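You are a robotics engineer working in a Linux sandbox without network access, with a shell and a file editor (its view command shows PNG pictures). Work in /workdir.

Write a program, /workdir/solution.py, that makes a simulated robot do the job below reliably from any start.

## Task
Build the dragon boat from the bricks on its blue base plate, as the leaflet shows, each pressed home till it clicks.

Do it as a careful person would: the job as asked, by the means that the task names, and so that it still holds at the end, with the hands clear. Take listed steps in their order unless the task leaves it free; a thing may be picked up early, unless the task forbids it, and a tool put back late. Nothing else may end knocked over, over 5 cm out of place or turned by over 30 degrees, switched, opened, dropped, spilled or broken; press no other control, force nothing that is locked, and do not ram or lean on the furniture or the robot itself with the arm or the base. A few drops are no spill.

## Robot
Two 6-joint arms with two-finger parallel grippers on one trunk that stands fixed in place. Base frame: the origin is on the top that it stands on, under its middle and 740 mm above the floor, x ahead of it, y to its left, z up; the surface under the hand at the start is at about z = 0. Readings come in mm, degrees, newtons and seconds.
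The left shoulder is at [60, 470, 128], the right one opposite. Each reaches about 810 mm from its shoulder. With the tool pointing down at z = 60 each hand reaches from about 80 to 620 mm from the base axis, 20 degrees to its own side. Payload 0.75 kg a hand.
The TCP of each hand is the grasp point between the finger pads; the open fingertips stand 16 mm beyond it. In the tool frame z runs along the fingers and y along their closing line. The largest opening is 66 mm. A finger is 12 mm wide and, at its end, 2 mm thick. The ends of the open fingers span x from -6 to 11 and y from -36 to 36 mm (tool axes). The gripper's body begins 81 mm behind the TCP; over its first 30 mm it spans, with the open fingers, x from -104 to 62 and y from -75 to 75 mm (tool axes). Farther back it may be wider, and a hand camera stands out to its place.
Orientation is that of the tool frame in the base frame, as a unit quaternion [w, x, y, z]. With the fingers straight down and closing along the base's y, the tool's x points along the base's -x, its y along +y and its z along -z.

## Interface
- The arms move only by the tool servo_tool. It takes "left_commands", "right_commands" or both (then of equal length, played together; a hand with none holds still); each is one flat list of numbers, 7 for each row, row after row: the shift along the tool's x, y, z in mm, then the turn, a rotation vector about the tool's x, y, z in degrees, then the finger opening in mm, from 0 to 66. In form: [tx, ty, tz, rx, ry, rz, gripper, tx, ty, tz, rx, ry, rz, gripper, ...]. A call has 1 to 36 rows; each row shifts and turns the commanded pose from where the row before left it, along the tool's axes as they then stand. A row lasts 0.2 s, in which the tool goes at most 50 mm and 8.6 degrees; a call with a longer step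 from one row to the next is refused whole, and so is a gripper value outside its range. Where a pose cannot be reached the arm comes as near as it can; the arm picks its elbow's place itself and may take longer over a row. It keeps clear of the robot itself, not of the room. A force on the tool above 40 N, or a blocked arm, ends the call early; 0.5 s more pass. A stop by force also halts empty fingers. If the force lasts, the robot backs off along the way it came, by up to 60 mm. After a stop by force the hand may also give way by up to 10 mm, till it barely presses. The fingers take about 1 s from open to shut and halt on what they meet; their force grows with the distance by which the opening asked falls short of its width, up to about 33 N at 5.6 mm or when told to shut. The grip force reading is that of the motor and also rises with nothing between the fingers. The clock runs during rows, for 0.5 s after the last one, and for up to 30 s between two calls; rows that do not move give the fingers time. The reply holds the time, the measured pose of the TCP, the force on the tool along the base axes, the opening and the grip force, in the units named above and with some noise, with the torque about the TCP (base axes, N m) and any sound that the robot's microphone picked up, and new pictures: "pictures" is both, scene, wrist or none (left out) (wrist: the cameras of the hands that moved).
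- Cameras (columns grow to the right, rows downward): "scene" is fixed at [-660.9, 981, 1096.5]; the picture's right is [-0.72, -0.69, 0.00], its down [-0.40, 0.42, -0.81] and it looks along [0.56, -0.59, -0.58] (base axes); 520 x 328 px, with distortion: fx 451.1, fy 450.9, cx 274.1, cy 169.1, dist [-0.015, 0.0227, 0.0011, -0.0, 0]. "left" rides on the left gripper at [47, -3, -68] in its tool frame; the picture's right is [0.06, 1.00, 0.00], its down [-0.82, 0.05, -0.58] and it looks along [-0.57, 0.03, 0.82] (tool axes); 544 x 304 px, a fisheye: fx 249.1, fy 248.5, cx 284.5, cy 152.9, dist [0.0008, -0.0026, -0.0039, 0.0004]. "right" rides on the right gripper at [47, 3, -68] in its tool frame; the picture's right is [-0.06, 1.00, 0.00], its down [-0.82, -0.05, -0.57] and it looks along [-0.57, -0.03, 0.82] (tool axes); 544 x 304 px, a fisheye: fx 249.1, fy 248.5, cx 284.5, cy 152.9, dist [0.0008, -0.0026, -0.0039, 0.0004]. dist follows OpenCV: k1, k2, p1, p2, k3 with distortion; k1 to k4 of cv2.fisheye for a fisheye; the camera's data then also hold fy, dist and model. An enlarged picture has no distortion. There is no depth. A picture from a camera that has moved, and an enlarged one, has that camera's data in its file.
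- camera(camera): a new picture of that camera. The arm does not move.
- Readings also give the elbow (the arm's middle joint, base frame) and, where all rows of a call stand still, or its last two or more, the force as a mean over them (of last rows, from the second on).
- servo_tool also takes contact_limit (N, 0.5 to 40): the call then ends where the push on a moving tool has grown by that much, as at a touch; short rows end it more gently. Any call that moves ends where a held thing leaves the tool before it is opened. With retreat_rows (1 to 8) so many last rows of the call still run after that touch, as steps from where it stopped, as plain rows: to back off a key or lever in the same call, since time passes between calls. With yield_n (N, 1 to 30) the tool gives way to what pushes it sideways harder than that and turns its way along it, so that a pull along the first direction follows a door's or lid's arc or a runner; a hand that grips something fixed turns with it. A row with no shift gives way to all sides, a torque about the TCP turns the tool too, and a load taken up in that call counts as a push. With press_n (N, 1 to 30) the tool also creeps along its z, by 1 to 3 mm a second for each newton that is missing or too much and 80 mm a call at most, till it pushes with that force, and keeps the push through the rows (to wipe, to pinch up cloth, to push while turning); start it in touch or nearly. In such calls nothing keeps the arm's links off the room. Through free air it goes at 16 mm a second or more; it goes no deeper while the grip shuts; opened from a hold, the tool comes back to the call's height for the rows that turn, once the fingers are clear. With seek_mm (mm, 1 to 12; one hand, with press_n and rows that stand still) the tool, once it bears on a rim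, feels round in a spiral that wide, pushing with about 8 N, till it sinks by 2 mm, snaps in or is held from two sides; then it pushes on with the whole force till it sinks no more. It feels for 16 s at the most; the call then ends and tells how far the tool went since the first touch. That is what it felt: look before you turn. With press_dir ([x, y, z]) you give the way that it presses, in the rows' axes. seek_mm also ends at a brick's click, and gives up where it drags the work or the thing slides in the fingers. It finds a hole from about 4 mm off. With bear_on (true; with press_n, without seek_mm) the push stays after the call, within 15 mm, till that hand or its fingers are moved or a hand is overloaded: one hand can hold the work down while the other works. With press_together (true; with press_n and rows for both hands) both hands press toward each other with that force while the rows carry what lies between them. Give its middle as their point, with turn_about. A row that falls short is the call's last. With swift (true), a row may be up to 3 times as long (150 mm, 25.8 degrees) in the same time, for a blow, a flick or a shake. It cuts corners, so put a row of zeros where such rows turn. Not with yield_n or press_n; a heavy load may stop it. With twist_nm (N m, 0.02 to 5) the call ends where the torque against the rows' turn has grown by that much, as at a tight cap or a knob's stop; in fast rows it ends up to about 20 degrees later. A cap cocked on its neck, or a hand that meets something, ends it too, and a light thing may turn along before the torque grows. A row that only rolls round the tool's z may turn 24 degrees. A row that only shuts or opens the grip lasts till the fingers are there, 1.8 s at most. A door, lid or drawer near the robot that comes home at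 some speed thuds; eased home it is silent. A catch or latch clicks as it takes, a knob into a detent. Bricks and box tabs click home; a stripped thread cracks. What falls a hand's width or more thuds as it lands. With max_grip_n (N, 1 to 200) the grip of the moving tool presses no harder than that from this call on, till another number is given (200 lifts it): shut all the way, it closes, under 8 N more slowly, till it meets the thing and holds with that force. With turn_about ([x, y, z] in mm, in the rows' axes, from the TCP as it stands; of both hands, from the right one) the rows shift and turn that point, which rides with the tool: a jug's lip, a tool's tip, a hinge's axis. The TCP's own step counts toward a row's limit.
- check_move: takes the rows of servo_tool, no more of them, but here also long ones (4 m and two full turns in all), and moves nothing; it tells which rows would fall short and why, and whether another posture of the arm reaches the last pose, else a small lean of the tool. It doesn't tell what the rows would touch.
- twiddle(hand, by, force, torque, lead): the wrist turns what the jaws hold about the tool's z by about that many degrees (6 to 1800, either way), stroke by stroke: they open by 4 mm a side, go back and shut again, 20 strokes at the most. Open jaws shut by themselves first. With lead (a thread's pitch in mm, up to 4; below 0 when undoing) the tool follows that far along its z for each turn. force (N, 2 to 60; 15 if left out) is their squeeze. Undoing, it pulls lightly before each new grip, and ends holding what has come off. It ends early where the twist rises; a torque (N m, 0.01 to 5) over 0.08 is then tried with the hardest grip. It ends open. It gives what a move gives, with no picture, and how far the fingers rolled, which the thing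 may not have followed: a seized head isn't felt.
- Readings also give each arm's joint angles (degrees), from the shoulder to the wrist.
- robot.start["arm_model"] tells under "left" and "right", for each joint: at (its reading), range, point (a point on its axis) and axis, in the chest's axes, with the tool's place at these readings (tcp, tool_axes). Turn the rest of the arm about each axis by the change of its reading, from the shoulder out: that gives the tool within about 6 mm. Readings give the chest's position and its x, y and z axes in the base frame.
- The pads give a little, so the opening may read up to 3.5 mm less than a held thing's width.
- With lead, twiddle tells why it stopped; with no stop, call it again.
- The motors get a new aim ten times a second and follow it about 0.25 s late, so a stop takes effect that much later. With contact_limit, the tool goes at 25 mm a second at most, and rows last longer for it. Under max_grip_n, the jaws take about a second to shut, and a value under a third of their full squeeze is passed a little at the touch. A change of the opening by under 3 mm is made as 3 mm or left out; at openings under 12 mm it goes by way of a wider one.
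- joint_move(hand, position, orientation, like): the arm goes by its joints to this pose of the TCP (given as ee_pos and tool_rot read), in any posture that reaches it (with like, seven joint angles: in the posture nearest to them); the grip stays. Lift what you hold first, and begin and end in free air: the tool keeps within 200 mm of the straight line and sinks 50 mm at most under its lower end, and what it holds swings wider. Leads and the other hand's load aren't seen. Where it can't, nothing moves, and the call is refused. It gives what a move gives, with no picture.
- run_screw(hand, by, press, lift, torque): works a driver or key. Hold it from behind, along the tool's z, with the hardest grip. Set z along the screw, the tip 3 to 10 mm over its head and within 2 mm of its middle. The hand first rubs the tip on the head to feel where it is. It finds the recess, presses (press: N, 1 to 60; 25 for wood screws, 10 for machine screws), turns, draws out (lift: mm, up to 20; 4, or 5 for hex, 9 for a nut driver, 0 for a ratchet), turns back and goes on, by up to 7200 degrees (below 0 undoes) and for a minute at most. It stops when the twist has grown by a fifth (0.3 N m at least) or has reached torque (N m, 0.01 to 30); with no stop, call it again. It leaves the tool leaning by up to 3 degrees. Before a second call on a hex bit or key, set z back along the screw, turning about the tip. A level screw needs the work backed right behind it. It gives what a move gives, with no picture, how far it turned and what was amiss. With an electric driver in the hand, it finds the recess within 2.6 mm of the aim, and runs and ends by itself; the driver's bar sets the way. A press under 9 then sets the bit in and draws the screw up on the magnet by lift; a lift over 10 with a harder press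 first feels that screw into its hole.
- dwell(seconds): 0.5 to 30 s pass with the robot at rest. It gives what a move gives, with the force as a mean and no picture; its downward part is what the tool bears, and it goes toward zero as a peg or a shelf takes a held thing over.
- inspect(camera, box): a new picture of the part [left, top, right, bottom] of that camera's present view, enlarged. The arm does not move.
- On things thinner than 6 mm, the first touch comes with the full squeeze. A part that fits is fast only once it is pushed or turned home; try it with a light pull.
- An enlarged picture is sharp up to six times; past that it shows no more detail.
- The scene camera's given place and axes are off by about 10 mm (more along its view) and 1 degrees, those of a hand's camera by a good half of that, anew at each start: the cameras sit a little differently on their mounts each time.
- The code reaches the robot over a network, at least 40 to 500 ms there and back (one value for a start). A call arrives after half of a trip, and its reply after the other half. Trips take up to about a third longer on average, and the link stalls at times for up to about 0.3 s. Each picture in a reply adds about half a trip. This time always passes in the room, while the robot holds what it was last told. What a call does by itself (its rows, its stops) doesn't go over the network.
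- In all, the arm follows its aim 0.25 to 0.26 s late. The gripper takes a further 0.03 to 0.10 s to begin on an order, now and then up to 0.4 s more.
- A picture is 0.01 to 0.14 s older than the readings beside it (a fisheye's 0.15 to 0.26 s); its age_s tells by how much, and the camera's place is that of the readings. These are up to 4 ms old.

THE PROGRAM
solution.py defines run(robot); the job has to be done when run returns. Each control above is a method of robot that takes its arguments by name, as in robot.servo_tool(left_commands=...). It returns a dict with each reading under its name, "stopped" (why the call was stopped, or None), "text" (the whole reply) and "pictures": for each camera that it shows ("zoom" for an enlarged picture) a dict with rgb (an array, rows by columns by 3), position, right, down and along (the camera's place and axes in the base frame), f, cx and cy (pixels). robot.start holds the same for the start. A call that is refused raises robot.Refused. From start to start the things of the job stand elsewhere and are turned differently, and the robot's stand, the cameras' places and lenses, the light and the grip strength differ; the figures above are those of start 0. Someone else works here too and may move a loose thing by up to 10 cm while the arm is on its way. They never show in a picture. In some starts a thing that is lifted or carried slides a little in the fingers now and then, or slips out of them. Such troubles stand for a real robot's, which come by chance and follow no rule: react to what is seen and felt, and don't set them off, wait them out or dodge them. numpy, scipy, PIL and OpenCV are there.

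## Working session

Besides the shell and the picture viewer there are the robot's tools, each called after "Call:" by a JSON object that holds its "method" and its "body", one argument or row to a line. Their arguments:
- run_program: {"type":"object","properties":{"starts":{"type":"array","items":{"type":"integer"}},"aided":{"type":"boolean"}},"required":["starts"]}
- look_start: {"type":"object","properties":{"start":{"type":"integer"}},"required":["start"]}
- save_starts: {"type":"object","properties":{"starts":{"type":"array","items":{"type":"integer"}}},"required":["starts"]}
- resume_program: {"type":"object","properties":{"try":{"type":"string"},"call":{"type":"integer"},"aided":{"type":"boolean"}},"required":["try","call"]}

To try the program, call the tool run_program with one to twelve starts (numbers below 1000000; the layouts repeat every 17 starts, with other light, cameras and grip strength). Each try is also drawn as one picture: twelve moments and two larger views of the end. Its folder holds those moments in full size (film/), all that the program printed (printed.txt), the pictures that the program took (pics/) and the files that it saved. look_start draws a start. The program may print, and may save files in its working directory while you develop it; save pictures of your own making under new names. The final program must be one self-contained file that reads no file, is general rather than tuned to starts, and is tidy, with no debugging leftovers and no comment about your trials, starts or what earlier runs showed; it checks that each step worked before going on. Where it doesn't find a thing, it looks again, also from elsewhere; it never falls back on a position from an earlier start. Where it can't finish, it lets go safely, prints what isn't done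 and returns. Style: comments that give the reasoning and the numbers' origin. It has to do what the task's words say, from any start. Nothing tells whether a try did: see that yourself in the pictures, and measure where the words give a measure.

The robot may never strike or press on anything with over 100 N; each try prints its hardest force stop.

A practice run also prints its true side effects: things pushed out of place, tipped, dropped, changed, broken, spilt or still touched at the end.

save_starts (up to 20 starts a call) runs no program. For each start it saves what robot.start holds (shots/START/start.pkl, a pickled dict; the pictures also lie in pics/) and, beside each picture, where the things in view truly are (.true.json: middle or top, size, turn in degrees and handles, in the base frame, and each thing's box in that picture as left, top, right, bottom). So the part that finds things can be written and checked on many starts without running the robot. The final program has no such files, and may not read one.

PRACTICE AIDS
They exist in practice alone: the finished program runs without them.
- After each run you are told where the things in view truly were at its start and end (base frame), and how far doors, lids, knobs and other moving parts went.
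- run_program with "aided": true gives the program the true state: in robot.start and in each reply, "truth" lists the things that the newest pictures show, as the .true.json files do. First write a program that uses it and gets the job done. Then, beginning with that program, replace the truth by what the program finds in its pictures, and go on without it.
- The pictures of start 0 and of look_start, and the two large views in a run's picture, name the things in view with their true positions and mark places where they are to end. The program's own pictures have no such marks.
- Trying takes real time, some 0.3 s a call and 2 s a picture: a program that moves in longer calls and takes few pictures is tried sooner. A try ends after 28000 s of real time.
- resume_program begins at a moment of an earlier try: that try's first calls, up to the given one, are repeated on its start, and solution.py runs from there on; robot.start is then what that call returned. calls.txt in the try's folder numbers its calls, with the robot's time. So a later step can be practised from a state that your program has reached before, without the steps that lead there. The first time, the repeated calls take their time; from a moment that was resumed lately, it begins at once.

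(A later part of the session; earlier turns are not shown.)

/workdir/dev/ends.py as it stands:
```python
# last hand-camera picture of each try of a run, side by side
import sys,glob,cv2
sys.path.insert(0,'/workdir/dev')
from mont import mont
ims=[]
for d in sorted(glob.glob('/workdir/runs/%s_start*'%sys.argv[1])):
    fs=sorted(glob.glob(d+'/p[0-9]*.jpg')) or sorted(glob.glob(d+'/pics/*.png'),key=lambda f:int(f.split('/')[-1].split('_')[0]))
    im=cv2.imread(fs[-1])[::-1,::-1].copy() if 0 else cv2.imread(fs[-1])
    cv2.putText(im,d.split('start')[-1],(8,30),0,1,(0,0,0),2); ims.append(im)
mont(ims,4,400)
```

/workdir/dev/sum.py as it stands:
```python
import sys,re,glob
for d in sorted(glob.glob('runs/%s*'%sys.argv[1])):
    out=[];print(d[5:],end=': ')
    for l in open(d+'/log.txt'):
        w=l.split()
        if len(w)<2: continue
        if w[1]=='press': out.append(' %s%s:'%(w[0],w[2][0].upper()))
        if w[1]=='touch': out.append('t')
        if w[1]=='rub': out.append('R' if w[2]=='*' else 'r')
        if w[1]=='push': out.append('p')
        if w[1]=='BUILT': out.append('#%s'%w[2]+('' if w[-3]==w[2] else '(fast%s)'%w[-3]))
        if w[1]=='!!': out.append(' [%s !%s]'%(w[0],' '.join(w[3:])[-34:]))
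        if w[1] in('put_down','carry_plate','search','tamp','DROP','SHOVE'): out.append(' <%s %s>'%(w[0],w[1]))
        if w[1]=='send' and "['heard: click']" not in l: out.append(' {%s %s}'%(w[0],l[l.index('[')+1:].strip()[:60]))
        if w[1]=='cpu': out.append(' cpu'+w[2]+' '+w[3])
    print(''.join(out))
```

Call:
{"method": "run_program", "body": {
  "starts": [257223,600146,600115,600150,600065,600158,600016,600028,600107,600047,600006,600110],
  "aided": false
}}

```text
start 257223: the program ran to its end; ended at 1892 s after 909 calls; force stops 0; side effects: none; picture: runs/042_start257223/film.png
truly, at the start (base frame, mm): blue base plate middle [221.0, -2.0, 14.0], turned 90.0 degrees; red two-by-four brick middle [437.0, 216.0, 21.0], turned -59.0 degrees; red two-by-two brick middle [426.0, -200.0, 21.0], turned 178.0 degrees; red two-by-four brick middle [149.0, 181.0, 18.0], turned 126.0 degrees; yellow two-by-four brick middle [303.0, -165.0, 21.0], turned -170.0 degrees; yellow two-by-four brick middle [442.0, 128.0, 21.0], turned -104.0 degrees; yellow two-by-four brick middle [245.0, -295.0, 21.0], turned 175.0 degrees; brown two-by-six building plate middle [351.0, -286.0, 14.0], turned -5.0 degrees; brown two-by-six building plate middle [374.0, -89.0, 14.0], turned 90.0 degrees; white two-by-two brick middle [426.0, 289.0, 21.0], turned -125.0 degrees; white two-by-two brick middle [382.0, 93.0, 21.0], turned 63.0 degrees; green two-by-two brick middle [309.0, -4.0, 21.0], turned -22.0 degrees; green two-by-two brick middle [260.0, 167.0, 21.0], turned -22.0 degrees; beige round brick middle [371.0, 151.0, 21.0], turned 91.0 degrees; beige round brick middle [460.0, -108.0, 21.0], turned -92.0 degrees; green two-by-two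 sloped brick middle [194.0, 267.0, 21.0], turned -79.0 degrees
truly, at the end (base frame, mm): blue base plate middle [222.0, -7.0, 14.0], turned 90.0 degrees; red two-by-four brick middle [222.0, 41.0, 27.0], turned 90.0 degrees; red two-by-two brick middle [222.0, -7.0, 27.0], turned -90.0 degrees; red two-by-four brick middle [222.0, -55.0, 27.0], turned -90.0 degrees; yellow two-by-four brick middle [222.0, -71.0, 46.0], turned -90.0 degrees; yellow two-by-four brick middle [222.0, 57.0, 46.0], turned -90.0 degrees; yellow two-by-four brick middle [222.0, -7.0, 46.0], turned -90.0 degrees; brown two-by-six building plate middle [222.0, 25.0, 59.0], turned 180.0 degrees; brown two-by-six building plate middle [222.0, -23.0, 59.0], turned 0.0 degrees; white two-by-two brick middle [222.0, 25.0, 72.0], turned 0.0 degrees; white two-by-two brick middle [222.0, -23.0, 72.0], turned 180.0 degrees; green two-by-two brick middle [222.0, -87.0, 65.0], turned 90.0 degrees; green two-by-two brick middle [222.0, 73.0, 66.0], turned 90.0 degrees; beige round brick middle [222.0, 25.0, 91.0], turned -90.0 degrees; beige round brick middle [222.0, -23.0, 91.0], turned -90.0 degrees; green two-by-two sloped brick middle [222.0, 73.0, 85.0], turned -90.0 degrees
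The dragon boat is built.

start 600146: the program ran to its end; ended at 1784 s after 880 calls; force stops 0; side effects: none; picture: runs/042_start600146/film.png
truly, at the start (base frame, mm): blue base plate middle [204.0, 7.0, 14.0], turned 88.0 degrees; red two-by-four brick middle [426.0, 140.0, 21.0], turned -133.0 degrees; red two-by-two brick middle [421.0, -30.0, 21.0], turned -99.0 degrees; red two-by-four brick middle [236.0, 164.0, 21.0], turned 92.0 degrees; yellow two-by-four brick middle [319.0, -185.0, 21.0], turned 92.0 degrees; yellow two-by-four brick middle [421.0, 27.0, 21.0], turned -165.0 degrees; yellow two-by-four brick middle [245.0, -196.0, 21.0], turned -174.0 degrees; brown two-by-six building plate middle [160.0, -238.0, 14.0], turned 60.0 degrees; brown two-by-six building plate middle [354.0, -86.0, 14.0], turned 88.0 degrees; white two-by-two brick middle [325.0, 319.0, 21.0], turned 170.0 degrees; white two-by-two brick middle [364.0, 216.0, 21.0], turned 87.0 degrees; green two-by-two brick middle [300.0, 50.0, 21.0], turned 89.0 degrees; green two-by-two brick middle [183.0, 188.0, 21.0], turned 134.0 degrees; beige round brick middle [306.0, 177.0, 21.0], turned 112.0 degrees; beige round brick middle [438.0, -103.0, 21.0], turned 60.0 degrees; green two-by-two sloped brick middle [433.0, 267.0, 21.0], turned 153.0 degrees
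truly, at the end (base frame, mm): blue base plate middle [205.0, 5.0, 14.0], turned 87.0 degrees; red two-by-four brick middle [203.0, -43.0, 27.0], turned 87.0 degrees; red two-by-two brick middle [205.0, 5.0, 27.0], turned -3.0 degrees; red two-by-four brick middle [207.0, 53.0, 27.0], turned -93.0 degrees; yellow two-by-four brick middle [202.0, -59.0, 46.0], turned -93.0 degrees; yellow two-by-four brick middle [208.0, 69.0, 46.0], turned -93.0 degrees; yellow two-by-four brick middle [205.0, 5.0, 46.0], turned 87.0 degrees; brown two-by-six building plate middle [207.0, 37.0, 59.0], turned -3.0 degrees; brown two-by-six building plate middle [204.0, -11.0, 59.0], turned 178.0 degrees; white two-by-two brick middle [207.0, 37.0, 72.0], turned -92.0 degrees; white two-by-two brick middle [204.0, -11.0, 72.0], turned 178.0 degrees; green two-by-two brick middle [201.0, -75.0, 85.0], turned 178.0 degrees; green two-by-two brick middle [209.0, 85.0, 66.0], turned -92.0 degrees; beige round brick middle [207.0, 37.0, 91.0], turned -92.0 degrees; beige round brick middle [204.0, -11.0, 91.0], turned -92.0 degrees; green two-by-two sloped brick middle [209.0, 85.0, 85.0], turned -92.0 degrees
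The dragon boat is built.

start 600115: the program ran to its end; ended at 1774 s after 841 calls; force stops 0; side effects: none; picture: runs/042_start600115/film.png
truly, at the start (base frame, mm): blue base plate middle [214.0, 2.0, 14.0], turned 89.0 degrees; red two-by-four brick middle [337.0, 202.0, 21.0], turned 99.0 degrees; red two-by-two brick middle [304.0, -66.0, 21.0], turned -46.0 degrees; red two-by-four brick middle [168.0, 346.0, 21.0], turned -7.0 degrees; yellow two-by-four brick middle [315.0, -204.0, 21.0], turned 78.0 degrees; yellow two-by-four brick middle [371.0, 23.0, 21.0], turned 55.0 degrees; yellow two-by-four brick middle [209.0, -300.0, 21.0], turned -68.0 degrees; brown two-by-six building plate middle [152.0, -189.0, 14.0], turned 39.0 degrees; brown two-by-six building plate middle [400.0, -216.0, 14.0], turned 4.0 degrees; white two-by-two brick middle [429.0, 239.0, 21.0], turned 174.0 degrees; white two-by-two brick middle [421.0, 106.0, 21.0], turned -119.0 degrees; green two-by-two brick middle [439.0, -8.0, 21.0], turned 74.0 degrees; green two-by-two brick middle [239.0, 329.0, 21.0], turned 106.0 degrees; beige round brick middle [395.0, 185.0, 21.0], turned 152.0 degrees; beige round brick middle [375.0, -89.0, 21.0], turned 140.0 degrees; green two-by-two sloped brick middle [339.0, 349.0, 21.0], turned 127.0 degrees
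truly, at the end (base frame, mm): blue base plate middle [212.0, 1.0, 14.0], turned 90.0 degrees; red two-by-four brick middle [212.0, 49.0, 27.0], turned -90.0 degrees; red two-by-two brick middle [212.0, 1.0, 27.0], turned 180.0 degrees; red two-by-four brick middle [211.0, -47.0, 27.0], turned -90.0 degrees; yellow two-by-four brick middle [211.0, -63.0, 46.0], turned -90.0 degrees; yellow two-by-four brick middle [212.0, 65.0, 46.0], turned 90.0 degrees; yellow two-by-four brick middle [212.0, 1.0, 46.0], turned 90.0 degrees; brown two-by-six building plate middle [212.0, 33.0, 59.0], turned 180.0 degrees; brown two-by-six building plate middle [212.0, -15.0, 59.0], turned 180.0 degrees; white two-by-two brick middle [212.0, 33.0, 72.0], turned -90.0 degrees; white two-by-two brick middle [212.0, -15.0, 72.0], turned 0.0 degrees; green two-by-two brick middle [211.0, -79.0, 85.0], turned 180.0 degrees; green two-by-two brick middle [212.0, 81.0, 66.0], turned -90.0 degrees; beige round brick middle [212.0, 33.0, 91.0], turned -90.0 degrees; beige round brick middle [212.0, -15.0, 91.0], turned 180.0 degrees; green two-by-two sloped brick middle [212.0, 81.0, 85.0], turned -90.0 degrees
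The dragon boat is built.

start 600150: the program ran to its end; ended at 2294 s after 1141 calls; force stops 0; side effects: none; picture: runs/042_start600150/film.png
truly, at the start (base frame, mm): blue base plate middle [159.0, -115.0, 14.0], turned -98.0 degrees; red two-by-four brick middle [340.0, 128.0, 21.0], turned -173.0 degrees; red two-by-two brick middle [422.0, -27.0, 21.0], turned -73.0 degrees; red two-by-four brick middle [222.0, 116.0, 21.0], turned 62.0 degrees; yellow two-by-four brick middle [438.0, -164.0, 21.0], turned 56.0 degrees; yellow two-by-four brick middle [371.0, 26.0, 21.0], turned -91.0 degrees; yellow two-by-four brick middle [378.0, -326.0, 21.0], turned -173.0 degrees; brown two-by-six building plate middle [172.0, -309.0, 14.0], turned 34.0 degrees; brown two-by-six building plate middle [374.0, -139.0, 14.0], turned 90.0 degrees; white two-by-two brick middle [223.0, 308.0, 21.0], turned -48.0 degrees; white two-by-two brick middle [410.0, 158.0, 21.0], turned 119.0 degrees; green two-by-two brick middle [316.0, -5.0, 21.0], turned 91.0 degrees; green two-by-two brick middle [151.0, 213.0, 18.0], turned 120.0 degrees; beige round brick middle [319.0, -70.0, 21.0], turned 38.0 degrees; beige round brick middle [427.0, 93.0, 21.0], turned 23.0 degrees; green two-by-two sloped brick middle [152.0, 136.0, 18.0], turned 118.0 degrees
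truly, at the end (base frame, mm): blue base plate middle [208.0, -40.0, 14.0], turned -90.0 degrees; red two-by-four brick middle [208.0, -88.0, 27.0], turned -90.0 degrees; red two-by-two brick middle [208.0, -40.0, 27.0], turned 180.0 degrees; red two-by-four brick middle [209.0, 8.0, 27.0], turned 90.0 degrees; yellow two-by-four brick middle [208.0, -104.0, 46.0], turned 90.0 degrees; yellow two-by-four brick middle [209.0, 24.0, 46.0], turned -90.0 degrees; yellow two-by-four brick middle [208.0, -40.0, 46.0], turned -90.0 degrees; brown two-by-six building plate middle [208.0, -56.0, 59.0], turned 180.0 degrees; brown two-by-six building plate middle [208.0, -8.0, 59.0], turned 0.0 degrees; white two-by-two brick middle [208.0, -8.0, 72.0], turned -90.0 degrees; white two-by-two brick middle [208.0, -56.0, 72.0], turned -90.0 degrees; green two-by-two brick middle [209.0, 40.0, 66.0], turned 90.0 degrees; green two-by-two brick middle [208.0, -120.0, 85.0], turned -90.0 degrees; beige round brick middle [208.0, -8.0, 91.0], turned 90.0 degrees; beige round brick middle [208.0, -56.0, 91.0], turned -180.0 degrees; green two-by-two sloped brick middle [208.0, 40.0, 85.0], turned -90.0 degrees
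The dragon boat is built.

start 600065: the program ran to its end; ended at 2406 s after 1155 calls; force stops 0; side effects: none; picture: runs/042_start600065/film.png
truly, at the start (base frame, mm): blue base plate middle [159.0, -115.0, 14.0], turned -98.0 degrees; red two-by-four brick middle [340.0, 128.0, 21.0], turned -173.0 degrees; red two-by-two brick middle [422.0, -27.0, 21.0], turned -73.0 degrees; red two-by-four brick middle [222.0, 116.0, 21.0], turned 62.0 degrees; yellow two-by-four brick middle [438.0, -164.0, 21.0], turned 56.0 degrees; yellow two-by-four brick middle [371.0, 26.0, 21.0], turned -91.0 degrees; yellow two-by-four brick middle [378.0, -326.0, 21.0], turned -173.0 degrees; brown two-by-six building plate middle [172.0, -309.0, 14.0], turned 34.0 degrees; brown two-by-six building plate middle [374.0, -139.0, 14.0], turned 90.0 degrees; white two-by-two brick middle [223.0, 308.0, 21.0], turned -48.0 degrees; white two-by-two brick middle [410.0, 158.0, 21.0], turned 119.0 degrees; green two-by-two brick middle [316.0, -5.0, 21.0], turned 91.0 degrees; green two-by-two brick middle [151.0, 213.0, 18.0], turned 120.0 degrees; beige round brick middle [319.0, -70.0, 21.0], turned 38.0 degrees; beige round brick middle [427.0, 93.0, 21.0], turned 23.0 degrees; green two-by-two sloped brick middle [152.0, 136.0, 18.0], turned 118.0 degrees
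truly, at the end (base frame, mm): blue base plate middle [207.0, -42.0, 14.0], turned -90.0 degrees; red two-by-four brick middle [208.0, -90.0, 27.0], turned -90.0 degrees; red two-by-two brick middle [207.0, -42.0, 27.0], turned -180.0 degrees; red two-by-four brick middle [207.0, 6.0, 27.0], turned 90.0 degrees; yellow two-by-four brick middle [208.0, -106.0, 46.0], turned -90.0 degrees; yellow two-by-four brick middle [207.0, 22.0, 46.0], turned -90.0 degrees; yellow two-by-four brick middle [207.0, -42.0, 46.0], turned 90.0 degrees; brown two-by-six building plate middle [208.0, -58.0, 59.0], turned -180.0 degrees; brown two-by-six building plate middle [207.0, -10.0, 59.0], turned -180.0 degrees; white two-by-two brick middle [207.0, -10.0, 72.0], turned -90.0 degrees; white two-by-two brick middle [208.0, -58.0, 72.0], turned -89.0 degrees; green two-by-two brick middle [207.0, 38.0, 66.0], turned 90.0 degrees; green two-by-two brick middle [208.0, -122.0, 85.0], turned 1.0 degrees; beige round brick middle [207.0, -10.0, 91.0], turned -90.0 degrees; beige round brick middle [208.0, -58.0, 91.0], turned 1.0 degrees; green two-by-two sloped brick middle [207.0, 38.0, 85.0], turned -90.0 degrees
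Trying again: the boat is not where it was seen.
The dragon boat is built.

start 600158: the program ran to its end; ended at 2344 s after 979 calls; force stops 0; side effects: none; picture: runs/042_start600158/film.png
truly, at the start (base frame, mm): blue base plate middle [221.0, -2.0, 14.0], turned 90.0 degrees; red two-by-four brick middle [314.0, 196.0, 21.0], turned 88.0 degrees; red two-by-two brick middle [310.0, -222.0, 21.0], turned 41.0 degrees; red two-by-four brick middle [157.0, 183.0, 20.0], turned 174.0 degrees; yellow two-by-four brick middle [386.0, -182.0, 21.0], turned 35.0 degrees; yellow two-by-four brick middle [347.0, 47.0, 21.0], turned -13.0 degrees; yellow two-by-four brick middle [317.0, -303.0, 21.0], turned 129.0 degrees; brown two-by-six building plate middle [179.0, -205.0, 14.0], turned 126.0 degrees; brown two-by-six building plate middle [374.0, -89.0, 14.0], turned 90.0 degrees; white two-by-two brick middle [248.0, 206.0, 21.0], turned 30.0 degrees; white two-by-two brick middle [441.0, 185.0, 21.0], turned 72.0 degrees; green two-by-two brick middle [459.0, 132.0, 21.0], turned 78.0 degrees; green two-by-two brick middle [197.0, 240.0, 21.0], turned 2.0 degrees; beige round brick middle [371.0, 151.0, 21.0], turned 91.0 degrees; beige round brick middle [442.0, -9.0, 21.0], turned 92.0 degrees; green two-by-two sloped brick middle [374.0, 347.0, 21.0], turned -138.0 degrees
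truly, at the end (base frame, mm): blue base plate middle [219.0, -5.0, 14.0], turned 90.0 degrees; red two-by-four brick middle [218.0, 43.0, 27.0], turned -90.0 degrees; red two-by-two brick middle [219.0, -5.0, 27.0], turned -90.0 degrees; red two-by-four brick middle [219.0, -53.0, 27.0], turned -90.0 degrees; yellow two-by-four brick middle [219.0, -5.0, 46.0], turned -90.0 degrees; yellow two-by-four brick middle [218.0, 59.0, 46.0], turned 90.0 degrees; yellow two-by-four brick middle [219.0, -69.0, 46.0], turned -90.0 degrees; brown two-by-six building plate middle [219.0, 27.0, 59.0], turned 0.0 degrees; brown two-by-six building plate middle [219.0, -21.0, 59.0], turned 0.0 degrees; white two-by-two brick middle [219.0, 27.0, 72.0], turned -180.0 degrees; white two-by-two brick middle [219.0, -21.0, 72.0], turned 90.0 degrees; green two-by-two brick middle [219.0, -85.0, 85.0], turned -90.0 degrees; green two-by-two brick middle [218.0, 75.0, 66.0], turned 90.0 degrees; beige round brick middle [219.0, 27.0, 91.0], turned -90.0 degrees; beige round brick middle [219.0, -21.0, 91.0], turned -90.0 degrees; green two-by-two sloped brick middle [218.0, 75.0, 85.0], turned -90.0 degrees
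Trying again: the green 2x2 brick is not where it was seen.
Trying again: the orange 1x2 brick looks otherwise from close by.
Trying again: the orange 1x2 brick looks otherwise from close by.
Trying again: the orange 1x2 brick looks otherwise from close by.
Trying again: the orange 1x2 brick looks otherwise from close by.
Trying again: the orange 1x2 brick looks otherwise from close by.
The dragon boat is built.

start 600016: the program ran to its end; ended at 1891 s after 940 calls; force stops 0; side effects: none; picture: runs/042_start600016/film.png
truly, at the start (base frame, mm): blue base plate middle [157.0, 25.0, 14.0], turned 103.0 degrees; red two-by-four brick middle [288.0, 222.0, 21.0], turned 110.0 degrees; red two-by-two brick middle [394.0, -89.0, 21.0], turned -158.0 degrees; red two-by-four brick middle [190.0, 346.0, 21.0], turned -156.0 degrees; yellow two-by-four brick middle [317.0, -162.0, 21.0], turned -87.0 degrees; yellow two-by-four brick middle [371.0, 76.0, 21.0], turned -91.0 degrees; yellow two-by-four brick middle [209.0, -153.0, 21.0], turned -96.0 degrees; brown two-by-six building plate middle [150.0, -214.0, 11.0], turned -80.0 degrees; brown two-by-six building plate middle [451.0, -30.0, 14.0], turned 87.0 degrees; white two-by-two brick middle [147.0, 205.0, 17.0], turned -143.0 degrees; white two-by-two brick middle [348.0, 209.0, 21.0], turned -50.0 degrees; green two-by-two brick middle [434.0, 181.0, 21.0], turned 99.0 degrees; green two-by-two brick middle [307.0, 322.0, 21.0], turned 5.0 degrees; beige round brick middle [371.0, 151.0, 21.0], turned 91.0 degrees; beige round brick middle [442.0, 79.0, 21.0], turned -155.0 degrees; green two-by-two sloped brick middle [356.0, 320.0, 21.0], turned -83.0 degrees
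truly, at the end (base frame, mm): blue base plate middle [205.0, 2.0, 14.0], turned 90.0 degrees; red two-by-four brick middle [205.0, 50.0, 27.0], turned -90.0 degrees; red two-by-two brick middle [205.0, 2.0, 27.0], turned 90.0 degrees; red two-by-four brick middle [205.0, -46.0, 27.0], turned -90.0 degrees; yellow two-by-four brick middle [205.0, -62.0, 46.0], turned 90.0 degrees; yellow two-by-four brick middle [205.0, 66.0, 46.0], turned 90.0 degrees; yellow two-by-four brick middle [205.0, 2.0, 46.0], turned 90.0 degrees; brown two-by-six building plate middle [205.0, 34.0, 59.0], turned -180.0 degrees; brown two-by-six building plate middle [205.0, -14.0, 59.0], turned 0.0 degrees; white two-by-two brick middle [205.0, -14.0, 72.0], turned 0.0 degrees; white two-by-two brick middle [205.0, 34.0, 72.0], turned 90.0 degrees; green two-by-two brick middle [205.0, -78.0, 85.0], turned 90.0 degrees; green two-by-two brick middle [205.0, 82.0, 66.0], turned 90.0 degrees; beige round brick middle [205.0, 34.0, 91.0], turned -90.0 degrees; beige round brick middle [205.0, -14.0, 91.0], turned 0.0 degrees; green two-by-two sloped brick middle [205.0, 82.0, 85.0], turned -90.0 degrees
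Trying again: the red 2x4 brick is not where it was seen.
The dragon boat is built.

start 600028: the program ran to its end; ended at 1796 s after 883 calls; force stops 0; side effects: none; picture: runs/042_start600028/film.png
truly, at the start (base frame, mm): blue base plate middle [221.0, -2.0, 14.0], turned 90.0 degrees; red two-by-four brick middle [437.0, 216.0, 21.0], turned -59.0 degrees; red two-by-two brick middle [426.0, -200.0, 21.0], turned 178.0 degrees; red two-by-four brick middle [149.0, 181.0, 18.0], turned 126.0 degrees; yellow two-by-four brick middle [303.0, -165.0, 21.0], turned -170.0 degrees; yellow two-by-four brick middle [442.0, 128.0, 21.0], turned -104.0 degrees; yellow two-by-four brick middle [245.0, -295.0, 21.0], turned 175.0 degrees; brown two-by-six building plate middle [351.0, -286.0, 14.0], turned -5.0 degrees; brown two-by-six building plate middle [374.0, -89.0, 14.0], turned 90.0 degrees; white two-by-two brick middle [426.0, 289.0, 21.0], turned -125.0 degrees; white two-by-two brick middle [382.0, 93.0, 21.0], turned 63.0 degrees; green two-by-two brick middle [309.0, -4.0, 21.0], turned -22.0 degrees; green two-by-two brick middle [260.0, 167.0, 21.0], turned -22.0 degrees; beige round brick middle [371.0, 151.0, 21.0], turned 91.0 degrees; beige round brick middle [460.0, -108.0, 21.0], turned -92.0 degrees; green two-by-two sloped brick middle [194.0, 267.0, 21.0], turned -79.0 degrees
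truly, at the end (base frame, mm): blue base plate middle [223.0, 0.0, 14.0], turned 91.0 degrees; red two-by-four brick middle [222.0, 48.0, 27.0], turned 91.0 degrees; red two-by-two brick middle [223.0, 0.0, 27.0], turned -89.0 degrees; red two-by-four brick middle [223.0, -48.0, 27.0], turned -89.0 degrees; yellow two-by-four brick middle [223.0, -64.0, 46.0], turned 91.0 degrees; yellow two-by-four brick middle [222.0, 64.0, 46.0], turned -89.0 degrees; yellow two-by-four brick middle [223.0, 0.0, 46.0], turned -89.0 degrees; brown two-by-six building plate middle [222.0, 32.0, 59.0], turned -179.0 degrees; brown two-by-six building plate middle [223.0, -16.0, 59.0], turned 1.0 degrees; white two-by-two brick middle [222.0, 32.0, 72.0], turned 1.0 degrees; white two-by-two brick middle [223.0, -16.0, 72.0], turned -179.0 degrees; green two-by-two brick middle [224.0, -81.0, 66.0], turned 91.0 degrees; green two-by-two brick middle [222.0, 80.0, 66.0], turned 91.0 degrees; beige round brick middle [222.0, 32.0, 91.0], turned -89.0 degrees; beige round brick middle [223.0, -17.0, 91.0], turned -89.0 degrees; green two-by-two sloped brick middle [222.0, 80.0, 85.0], turned -89.0 degrees
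The dragon boat is built.

start 600107: the program ran to its end; ended at 2188 s after 969 calls; force stops 0; side effects: none; picture: runs/042_start600107/film.png
truly, at the start (base frame, mm): blue base plate middle [221.0, -2.0, 14.0], turned 90.0 degrees; red two-by-four brick middle [314.0, 196.0, 21.0], turned 88.0 degrees; red two-by-two brick middle [310.0, -222.0, 21.0], turned 41.0 degrees; red two-by-four brick middle [157.0, 183.0, 20.0], turned 174.0 degrees; yellow two-by-four brick middle [386.0, -182.0, 21.0], turned 35.0 degrees; yellow two-by-four brick middle [347.0, 47.0, 21.0], turned -13.0 degrees; yellow two-by-four brick middle [317.0, -303.0, 21.0], turned 129.0 degrees; brown two-by-six building plate middle [179.0, -205.0, 14.0], turned 126.0 degrees; brown two-by-six building plate middle [374.0, -89.0, 14.0], turned 90.0 degrees; white two-by-two brick middle [248.0, 206.0, 21.0], turned 30.0 degrees; white two-by-two brick middle [441.0, 185.0, 21.0], turned 72.0 degrees; green two-by-two brick middle [459.0, 132.0, 21.0], turned 78.0 degrees; green two-by-two brick middle [197.0, 240.0, 21.0], turned 2.0 degrees; beige round brick middle [371.0, 151.0, 21.0], turned 91.0 degrees; beige round brick middle [442.0, -9.0, 21.0], turned 92.0 degrees; green two-by-two sloped brick middle [374.0, 347.0, 21.0], turned -138.0 degrees
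truly, at the end (base frame, mm): blue base plate middle [220.0, -11.0, 14.0], turned 90.0 degrees; red two-by-four brick middle [220.0, 37.0, 27.0], turned -90.0 degrees; red two-by-two brick middle [220.0, -11.0, 27.0], turned -90.0 degrees; red two-by-four brick middle [220.0, -59.0, 27.0], turned -90.0 degrees; yellow two-by-four brick middle [220.0, -11.0, 46.0], turned -90.0 degrees; yellow two-by-four brick middle [220.0, 53.0, 46.0], turned 90.0 degrees; yellow two-by-four brick middle [220.0, -75.0, 46.0], turned -90.0 degrees; brown two-by-six building plate middle [220.0, 21.0, 59.0], turned 0.0 degrees; brown two-by-six building plate middle [220.0, -27.0, 59.0], turned 0.0 degrees; white two-by-two brick middle [220.0, 21.0, 72.0], turned -180.0 degrees; white two-by-two brick middle [220.0, -27.0, 72.0], turned 90.0 degrees; green two-by-two brick middle [221.0, -91.0, 85.0], turned 90.0 degrees; green two-by-two brick middle [219.0, 69.0, 66.0], turned -180.0 degrees; beige round brick middle [220.0, 21.0, 91.0], turned -90.0 degrees; beige round brick middle [220.0, -27.0, 91.0], turned 90.0 degrees; green two-by-two sloped brick middle [219.0, 69.0, 85.0], turned -90.0 degrees
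Trying again: the brown 2x6 plate is not where it was seen.
The dragon boat is built.

start 600047: the program ran to its end; ended at 2064 s after 901 calls; force stops 0; side effects: none; picture: runs/042_start600047/film.png
truly, at the start (base frame, mm): blue base plate middle [214.0, 2.0, 14.0], turned 89.0 degrees; red two-by-four brick middle [337.0, 202.0, 21.0], turned 99.0 degrees; red two-by-two brick middle [304.0, -66.0, 21.0], turned -46.0 degrees; red two-by-four brick middle [168.0, 346.0, 21.0], turned -7.0 degrees; yellow two-by-four brick middle [315.0, -204.0, 21.0], turned 78.0 degrees; yellow two-by-four brick middle [371.0, 23.0, 21.0], turned 55.0 degrees; yellow two-by-four brick middle [209.0, -300.0, 21.0], turned -68.0 degrees; brown two-by-six building plate middle [152.0, -189.0, 14.0], turned 39.0 degrees; brown two-by-six building plate middle [400.0, -216.0, 14.0], turned 4.0 degrees; white two-by-two brick middle [429.0, 239.0, 21.0], turned 174.0 degrees; white two-by-two brick middle [421.0, 106.0, 21.0], turned -119.0 degrees; green two-by-two brick middle [439.0, -8.0, 21.0], turned 74.0 degrees; green two-by-two brick middle [239.0, 329.0, 21.0], turned 106.0 degrees; beige round brick middle [395.0, 185.0, 21.0], turned 152.0 degrees; beige round brick middle [375.0, -89.0, 21.0], turned 140.0 degrees; green two-by-two sloped brick middle [339.0, 349.0, 21.0], turned 127.0 degrees
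truly, at the end (base frame, mm): blue base plate middle [215.0, 4.0, 14.0], turned 90.0 degrees; red two-by-four brick middle [215.0, 52.0, 27.0], turned -90.0 degrees; red two-by-two brick middle [215.0, 4.0, 27.0], turned -180.0 degrees; red two-by-four brick middle [215.0, -44.0, 27.0], turned -90.0 degrees; yellow two-by-four brick middle [215.0, -60.0, 46.0], turned -90.0 degrees; yellow two-by-four brick middle [215.0, 68.0, 46.0], turned -90.0 degrees; yellow two-by-four brick middle [215.0, 4.0, 46.0], turned 90.0 degrees; brown two-by-six building plate middle [215.0, 36.0, 59.0], turned 0.0 degrees; brown two-by-six building plate middle [215.0, -12.0, 59.0], turned -180.0 degrees; white two-by-two brick middle [215.0, 36.0, 72.0], turned -90.0 degrees; white two-by-two brick middle [215.0, -12.0, 72.0], turned 0.0 degrees; green two-by-two brick middle [215.0, -76.0, 85.0], turned -180.0 degrees; green two-by-two brick middle [215.0, 84.0, 65.0], turned -90.0 degrees; beige round brick middle [215.0, 36.0, 91.0], turned -90.0 degrees; beige round brick middle [215.0, -12.0, 91.0], turned -180.0 degrees; green two-by-two sloped brick middle [215.0, 84.0, 85.0], turned -90.0 degrees
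The dragon boat is built.

start 600006: the program ran to its end; ended at 1797 s after 892 calls; force stops 0; side effects: none; picture: runs/042_start600006/film.png
truly, at the start (base frame, mm): blue base plate middle [186.0, 27.0, 14.0], turned 117.0 degrees; red two-by-four brick middle [371.0, 151.0, 21.0], turned 92.0 degrees; red two-by-two brick middle [338.0, -150.0, 21.0], turned -79.0 degrees; red two-by-four brick middle [222.0, 185.0, 21.0], turned 7.0 degrees; yellow two-by-four brick middle [428.0, -155.0, 21.0], turned 173.0 degrees; yellow two-by-four brick middle [433.0, -54.0, 21.0], turned 144.0 degrees; yellow two-by-four brick middle [406.0, -227.0, 21.0], turned -11.0 degrees; brown two-by-six building plate middle [190.0, -140.0, 14.0], turned -15.0 degrees; brown two-by-six building plate middle [367.0, -71.0, 14.0], turned 90.0 degrees; white two-by-two brick middle [179.0, 354.0, 21.0], turned -168.0 degrees; white two-by-two brick middle [361.0, 74.0, 21.0], turned -170.0 degrees; green two-by-two brick middle [318.0, -21.0, 21.0], turned 4.0 degrees; green two-by-two brick middle [240.0, 317.0, 21.0], turned 170.0 degrees; beige round brick middle [440.0, 135.0, 21.0], turned -55.0 degrees; beige round brick middle [366.0, 21.0, 21.0], turned 91.0 degrees; green two-by-two sloped brick middle [326.0, 347.0, 21.0], turned -160.0 degrees
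truly, at the end (base frame, mm): blue base plate middle [194.0, 7.0, 14.0], turned 91.0 degrees; red two-by-four brick middle [194.0, -41.0, 27.0], turned -89.0 degrees; red two-by-two brick middle [194.0, 7.0, 27.0], turned 1.0 degrees; red two-by-four brick middle [193.0, 55.0, 27.0], turned -89.0 degrees; yellow two-by-four brick middle [194.0, -57.0, 46.0], turned -89.0 degrees; yellow two-by-four brick middle [193.0, 71.0, 46.0], turned -89.0 degrees; yellow two-by-four brick middle [194.0, 7.0, 46.0], turned 91.0 degrees; brown two-by-six building plate middle [194.0, -9.0, 59.0], turned -179.0 degrees; brown two-by-six building plate middle [193.0, 39.0, 59.0], turned 1.0 degrees; white two-by-two brick middle [194.0, -9.0, 72.0], turned -179.0 degrees; white two-by-two brick middle [193.0, 39.0, 72.0], turned 1.0 degrees; green two-by-two brick middle [195.0, -73.0, 65.0], turned -179.0 degrees; green two-by-two brick middle [192.0, 87.0, 66.0], turned -89.0 degrees; beige round brick middle [193.0, 39.0, 91.0], turned 91.0 degrees; beige round brick middle [194.0, -9.0, 91.0], turned -89.0 degrees; green two-by-two sloped brick middle [192.0, 88.0, 85.0], turned -89.0 degrees
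The dragon boat is built.

start 600110: the program ran to its end; ended at 1859 s after 905 calls; force stops 0; side effects: none; picture: runs/042_start600110/film.png
truly, at the start (base frame, mm): blue base plate middle [221.0, -2.0, 14.0], turned 90.0 degrees; red two-by-four brick middle [314.0, 196.0, 21.0], turned 88.0 degrees; red two-by-two brick middle [326.0, -202.0, 21.0], turned 88.0 degrees; red two-by-four brick middle [213.0, 271.0, 21.0], turned -75.0 degrees; yellow two-by-four brick middle [411.0, -204.0, 21.0], turned -127.0 degrees; yellow two-by-four brick middle [431.0, -1.0, 21.0], turned -99.0 degrees; yellow two-by-four brick middle [226.0, -336.0, 21.0], turned -40.0 degrees; brown two-by-six building plate middle [153.0, -241.0, 13.0], turned 136.0 degrees; brown two-by-six building plate middle [374.0, -89.0, 14.0], turned 90.0 degrees; white two-by-two brick middle [189.0, 153.0, 21.0], turned -180.0 degrees; white two-by-two brick middle [374.0, 212.0, 21.0], turned 89.0 degrees; green two-by-two brick middle [446.0, 217.0, 21.0], turned 5.0 degrees; green two-by-two brick middle [188.0, 360.0, 21.0], turned 141.0 degrees; beige round brick middle [444.0, -97.0, 21.0], turned 74.0 degrees; beige round brick middle [367.0, 153.0, 21.0], turned -101.0 degrees; green two-by-two sloped brick middle [309.0, 313.0, 21.0], turned -64.0 degrees
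truly, at the end (base frame, mm): blue base plate middle [218.0, -3.0, 14.0], turned 90.0 degrees; red two-by-four brick middle [218.0, -51.0, 27.0], turned -90.0 degrees; red two-by-two brick middle [218.0, -3.0, 27.0], turned 90.0 degrees; red two-by-four brick middle [218.0, 45.0, 27.0], turned 90.0 degrees; yellow two-by-four brick middle [219.0, -67.0, 46.0], turned -90.0 degrees; yellow two-by-four brick middle [218.0, 61.0, 46.0], turned -90.0 degrees; yellow two-by-four brick middle [218.0, -3.0, 46.0], turned 90.0 degrees; brown two-by-six building plate middle [218.0, 29.0, 59.0], turned 0.0 degrees; brown two-by-six building plate middle [218.0, -19.0, 59.0], turned 0.0 degrees; white two-by-two brick middle [218.0, 29.0, 72.0], turned -180.0 degrees; white two-by-two brick middle [218.0, -19.0, 72.0], turned -180.0 degrees; green two-by-two brick middle [219.0, -83.0, 85.0], turned -180.0 degrees; green two-by-two brick middle [219.0, -83.0, 65.0], turned 90.0 degrees; beige round brick middle [218.0, -19.0, 91.0], turned -90.0 degrees; beige round brick middle [218.0, 29.0, 91.0], turned 0.0 degrees; green two-by-two sloped brick middle [218.0, 77.0, 85.0], turned -90.0 degrees
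The dragon boat is built.
```

```bash
cd /workdir; python dev/sum.py 042 | sed -E 's/ [0-9]+[LR]:t[Rrp]*#[0-9]+( |$)/ /g; s/ [0-9]+[LR]:t[Rrp]*#[0-9]+( |$)/ /g' | cut -c1-700; grep -h " mat " runs/042*/log.txt; grep -n -A1 -B1 "again orange" runs/042_start600158/log.txt | cut -c1-200; python dev/ends.py 042
```

```text
042_start257223:  222L:tRrrrp#4 365R:tRp#8 504R:tRrp#12 <655 put_down> <717 put_down> <767 put_down> <833 put_down> cpu49 t1892
042_start600006:  <82 carry_plate> <220 put_down> <357 put_down> 476L:tRp#10 <505 put_down> 634L:tRp#14 <704 put_down> <780 put_down> cpu55 t1797
042_start600016:  <106 put_down> <115 carry_plate> [213 !2x4 brick is not where it was seen] <217 search> 344R:tRrp#6 <408 put_down> 533L:tRrrp#11 <573 put_down> 699L:tRp#15 <734 put_down> <787 put_down> <841 put_down> cpu60 t1891
042_start600028:  218L:tRrp#4 369R:tRrp#8 494R:tRp#12 593R:t {603 'heard: pop']}Rpp#15 <631 put_down> <687 put_down> <744 put_down> <791 put_down> 812R:tRrrppptRrrpp#19 cpu50 t1795
042_start600047:  <185 put_down> <205 put_down> 344R:tRrrpp#6 478L:tRrrp#10 623L:tRp#14 <686 put_down> <774 put_down> <860 put_down> cpu50 t2064
042_start600065:  <113 carry_plate> [116 !the boat is not where it was seen] <120 carry_plate> <327 put_down> <361 put_down> 489R:tRrp#6 <554 put_down> <675 put_down> <763 put_down> <866 put_down> <921 put_down> <1022 put_down> <1112 put_down> cpu92 t2406
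042_start600107:  227L:tRrrp#4 [320 !2x6 plate is not where it was seen] <324 search> 438L:tRp#10 <507 put_down> <636 put_down> <689 put_down> <742 put_down> <828 put_down> <889 put_down> <916 put_down> cpu64 t2188
042_start600110:  <217 put_down> 345R:tRrp#7 478L:tRrp#11 <509 put_down> 653R: {661 'heard: pop']}t {664 'heard: click, click']}p#15 <684 put_down> <772 put_down> <834 put_down> cpu54 t1859
042_start600115:  <171 put_down> 302R:tRp#6 430L:tRrp#10 556L:tp#14 590R: {597 'heard: pop']}t {600 'heard: click, click']}p#15 <618 put_down> <706 put_down> <797 put_down> cpu50 t1774
042_start600146:  <228 put_down> 359R:tRrrRp#7 494L:tRp#11 <561 put_down> 678R:tRp#16 <743 put_down> <797 put_down> cpu53 t1784
042_start600150:  <84 carry_plate> <279 put_down> <307 put_down> 450R:tRrp#6 <513 put_down> <637 put_down> <725 put_down> <823 put_down> <899 put_down> <1003 put_down> <1096 put_down> cpu87 t2294
042_start600158:  213L:tp#4 346R:tRrp#8 [365 !2x2 brick is not where it was seen] <370 search> <487 put_down> <613 put_down> <670 put_down> [712 !rick looks otherwise from close by] [718 !rick looks otherwise from close by] [725 !rick looks otherwise from close by] [734 !rick looks otherwise from close by] [741 !rick looks otherwise from close by] <757 put_down> <849 put_down> <906 put_down> <935 put_down> cpu74 t2343
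  93 mat [324.    2.8   9.    0.    0.    0.5] share 0.52 greys [array([136., 124., 113.], dtype=float32), array([113., 122., 125.], dtype=float32)]
  82 mat [312.2  21.3   9.    0.    0.   -0.5] share 0.54 greys [array([130., 119., 114.], dtype=float32), array([146., 138., 135.], dtype=float32)]
  94 mat [324.   -1.2   9.    0.    0.    0.5] share 0.62 greys [array([110., 102.,  95.], dtype=float32), array([157., 141., 131.], dtype=float32)]
  86 mat [324.   -1.2   9.    0.    0.    0.5] share 0.52 greys [array([173., 166., 156.], dtype=float32), array([178., 166., 153.], dtype=float32)]
  88 mat [316.1   2.5   9.    0.    0.   -1. ] share 0.53 greys [array([155., 145., 141.], dtype=float32), array([170., 162., 156.], dtype=float32)]
 113 mat [315.2 -49.5   9.    0.    0.   -1. ] share 0.61 greys [array([129., 121., 110.], dtype=float32), array([107.,  93.,  78.], dtype=float32)]
 237 mat [315.6 -50.8   9.    0.    0.   -0.5] share 0.52 greys [array([146., 138., 125.], dtype=float32), array([106.,  93.,  78.], dtype=float32)]
  95 mat [324.   0.   9.   0.   0.   0.] share 0.54 greys [array([162., 150., 145.], dtype=float32), array([215., 196., 182.], dtype=float32)]
  86 mat [320.   -1.2   9.    0.    0.    0.5] share 0.51 greys [array([137., 128., 122.], dtype=float32), array([180., 167., 150.], dtype=float32)]
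  86 mat [312.1   2.6   9.    0.    0.   -1. ] share 0.53 greys [array([195., 176., 166.], dtype=float32), array([191., 148., 127.], dtype=float32)]
  85 mat [308.2   1.2   9.    0.    0.   -2. ] share 0.50 greys [array([148., 134., 126.], dtype=float32), array([143., 155., 159.], dtype=float32)]
  84 mat [315.6 -50.8   9.    0.    0.   -0.5] share 0.62 greys [array([119., 124., 120.], dtype=float32), array([143., 129., 113.], dtype=float32)]
 195 mat [311.6 -50.7   9.    0.    0.   -0.5] share 0.53 greys [array([110., 114., 111.], dtype=float32), array([147., 134., 116.], dtype=float32)]
  85 mat [324.   0.   9.   0.   0.   0.] share 0.53 greys [array([139., 133., 123.], dtype=float32), array([162., 132., 111.], dtype=float32)]
3-  85 mat [324.   0.   9.   0.   0.   0.] share 0.53 greys [array([139., 133., 123.], dtype=float32), array([162., 132., 111.], dtype=float32)]
4:  88   again orange 1x2 brick [ 150.1 -296.6   45.4] [-0.2 -0.9 -0.4] -> ('orange 1x2 brick', array([ 143.8, -287.2,   46.3]), array([0.1, 1. , 0.2]))
5-  88 survey 20 missing []
--
243- 708 take right orange 1x2 brick [ 142.9 -296.6   44.3] studs [0.1 1.  0.2] yaw 174 tilt 38 rel -40
244: 712   again orange 1x2 brick [ 143.8 -287.2   46.3] [0.1 1.  0.2] -> ('orange 1x2 brick', array([ 139.7, -278.8,   38.8]), array([ 0.1,  1. , -0.2]))
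245- 712   !! take the orange 1x2 brick looks otherwise from close by
--
247- 715 take right orange 1x2 brick [ 138.5 -288.2   40.5] studs [ 0.1  1.  -0.2] yaw 172 tilt 30 rel -70
248: 718   again orange 1x2 brick [ 139.7 -278.8   38.8] [ 0.1  1.  -0.2] -> ('orange 1x2 brick', array([ 144.1, -279.2,   41.7]), array([-0.1, -1. ,  0.3]))
249- 718   !! take the orange 1x2 brick looks otherwise from close by
--
251- 721 take right orange 1x2 brick [ 144.7 -270.    38.9] studs [-0.1 -1.   0.3] yaw -10 tilt 0 rel -72
252: 725   again orange 1x2 brick [ 144.1 -279.2   41.7] [-0.1 -1.   0.3] -> ('orange 1x2 brick', array([ 152.5, -280.3,   38.3]), array([-0.1,  0.9, -0.5]))
253- 725   !! take the orange 1x2 brick looks otherwise from close by
--
255- 730 take right orange 1x2 brick [ 153.3 -288.8   42.7] studs [-0.1  0.9 -0.5] yaw 174 tilt -40 rel 79
256: 734   again orange 1x2 brick [ 152.5 -280.3   38.3] [-0.1  0.9 -0.5] -> ('orange 1x2 brick', array([ 145.6, -284.2,    9.4]), array([ 1. , -0.1, -0. ]))
257- 734   !! take the orange 1x2 brick looks otherwise from close by
--
259- 738 take right orange 1x2 brick [ 136.  -283.     9.6] studs [ 1.  -0.1 -0. ] yaw 121 tilt 38 rel -53
260: 741   again orange 1x2 brick [ 145.6 -284.2    9.4] [ 1.  -0.1 -0. ] -> ('orange 1x2 brick', array([ 143.9, -285.5,    7.9]), array([-1. ,  0.1,  0. ]))
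261- 741   !! take the orange 1x2 brick looks otherwise from close by
--
314- 887 take right orange 1x2 brick [ 153.5 -286.5    7.9] studs [-1.   0.1  0. ] yaw 122 tilt 0 rel 90
315: 891   again orange 1x2 brick [ 143.9 -285.5    7.9] [-1.   0.1  0. ] -> ('orange 1x2 brick', array([ 144.9, -285.5,    8. ]), array([-1. ,  0.1, -0. ]))
316- 906     held [ 0.3  0.1  2.5 57.3 -0.1] q 0.88 g 30.9
--
319- 914 take right orange 1x2 brick [ 202.2 -195.1   16.8] studs [-0.9 -0.5 -0. ] yaw -60 tilt 30 rel -60
320: 919   again orange 1x2 brick [ 193.9 -199.9   16.8] [-0.9 -0.5 -0. ] -> ('orange 1x2 brick', array([ 194.9, -199.9,   16.2]), array([-0.9, -0.5,  0. ]))
321- 935     held [-0.4 -0.2  1.7 49.5  0.1] q 1.00 g 30.8
```

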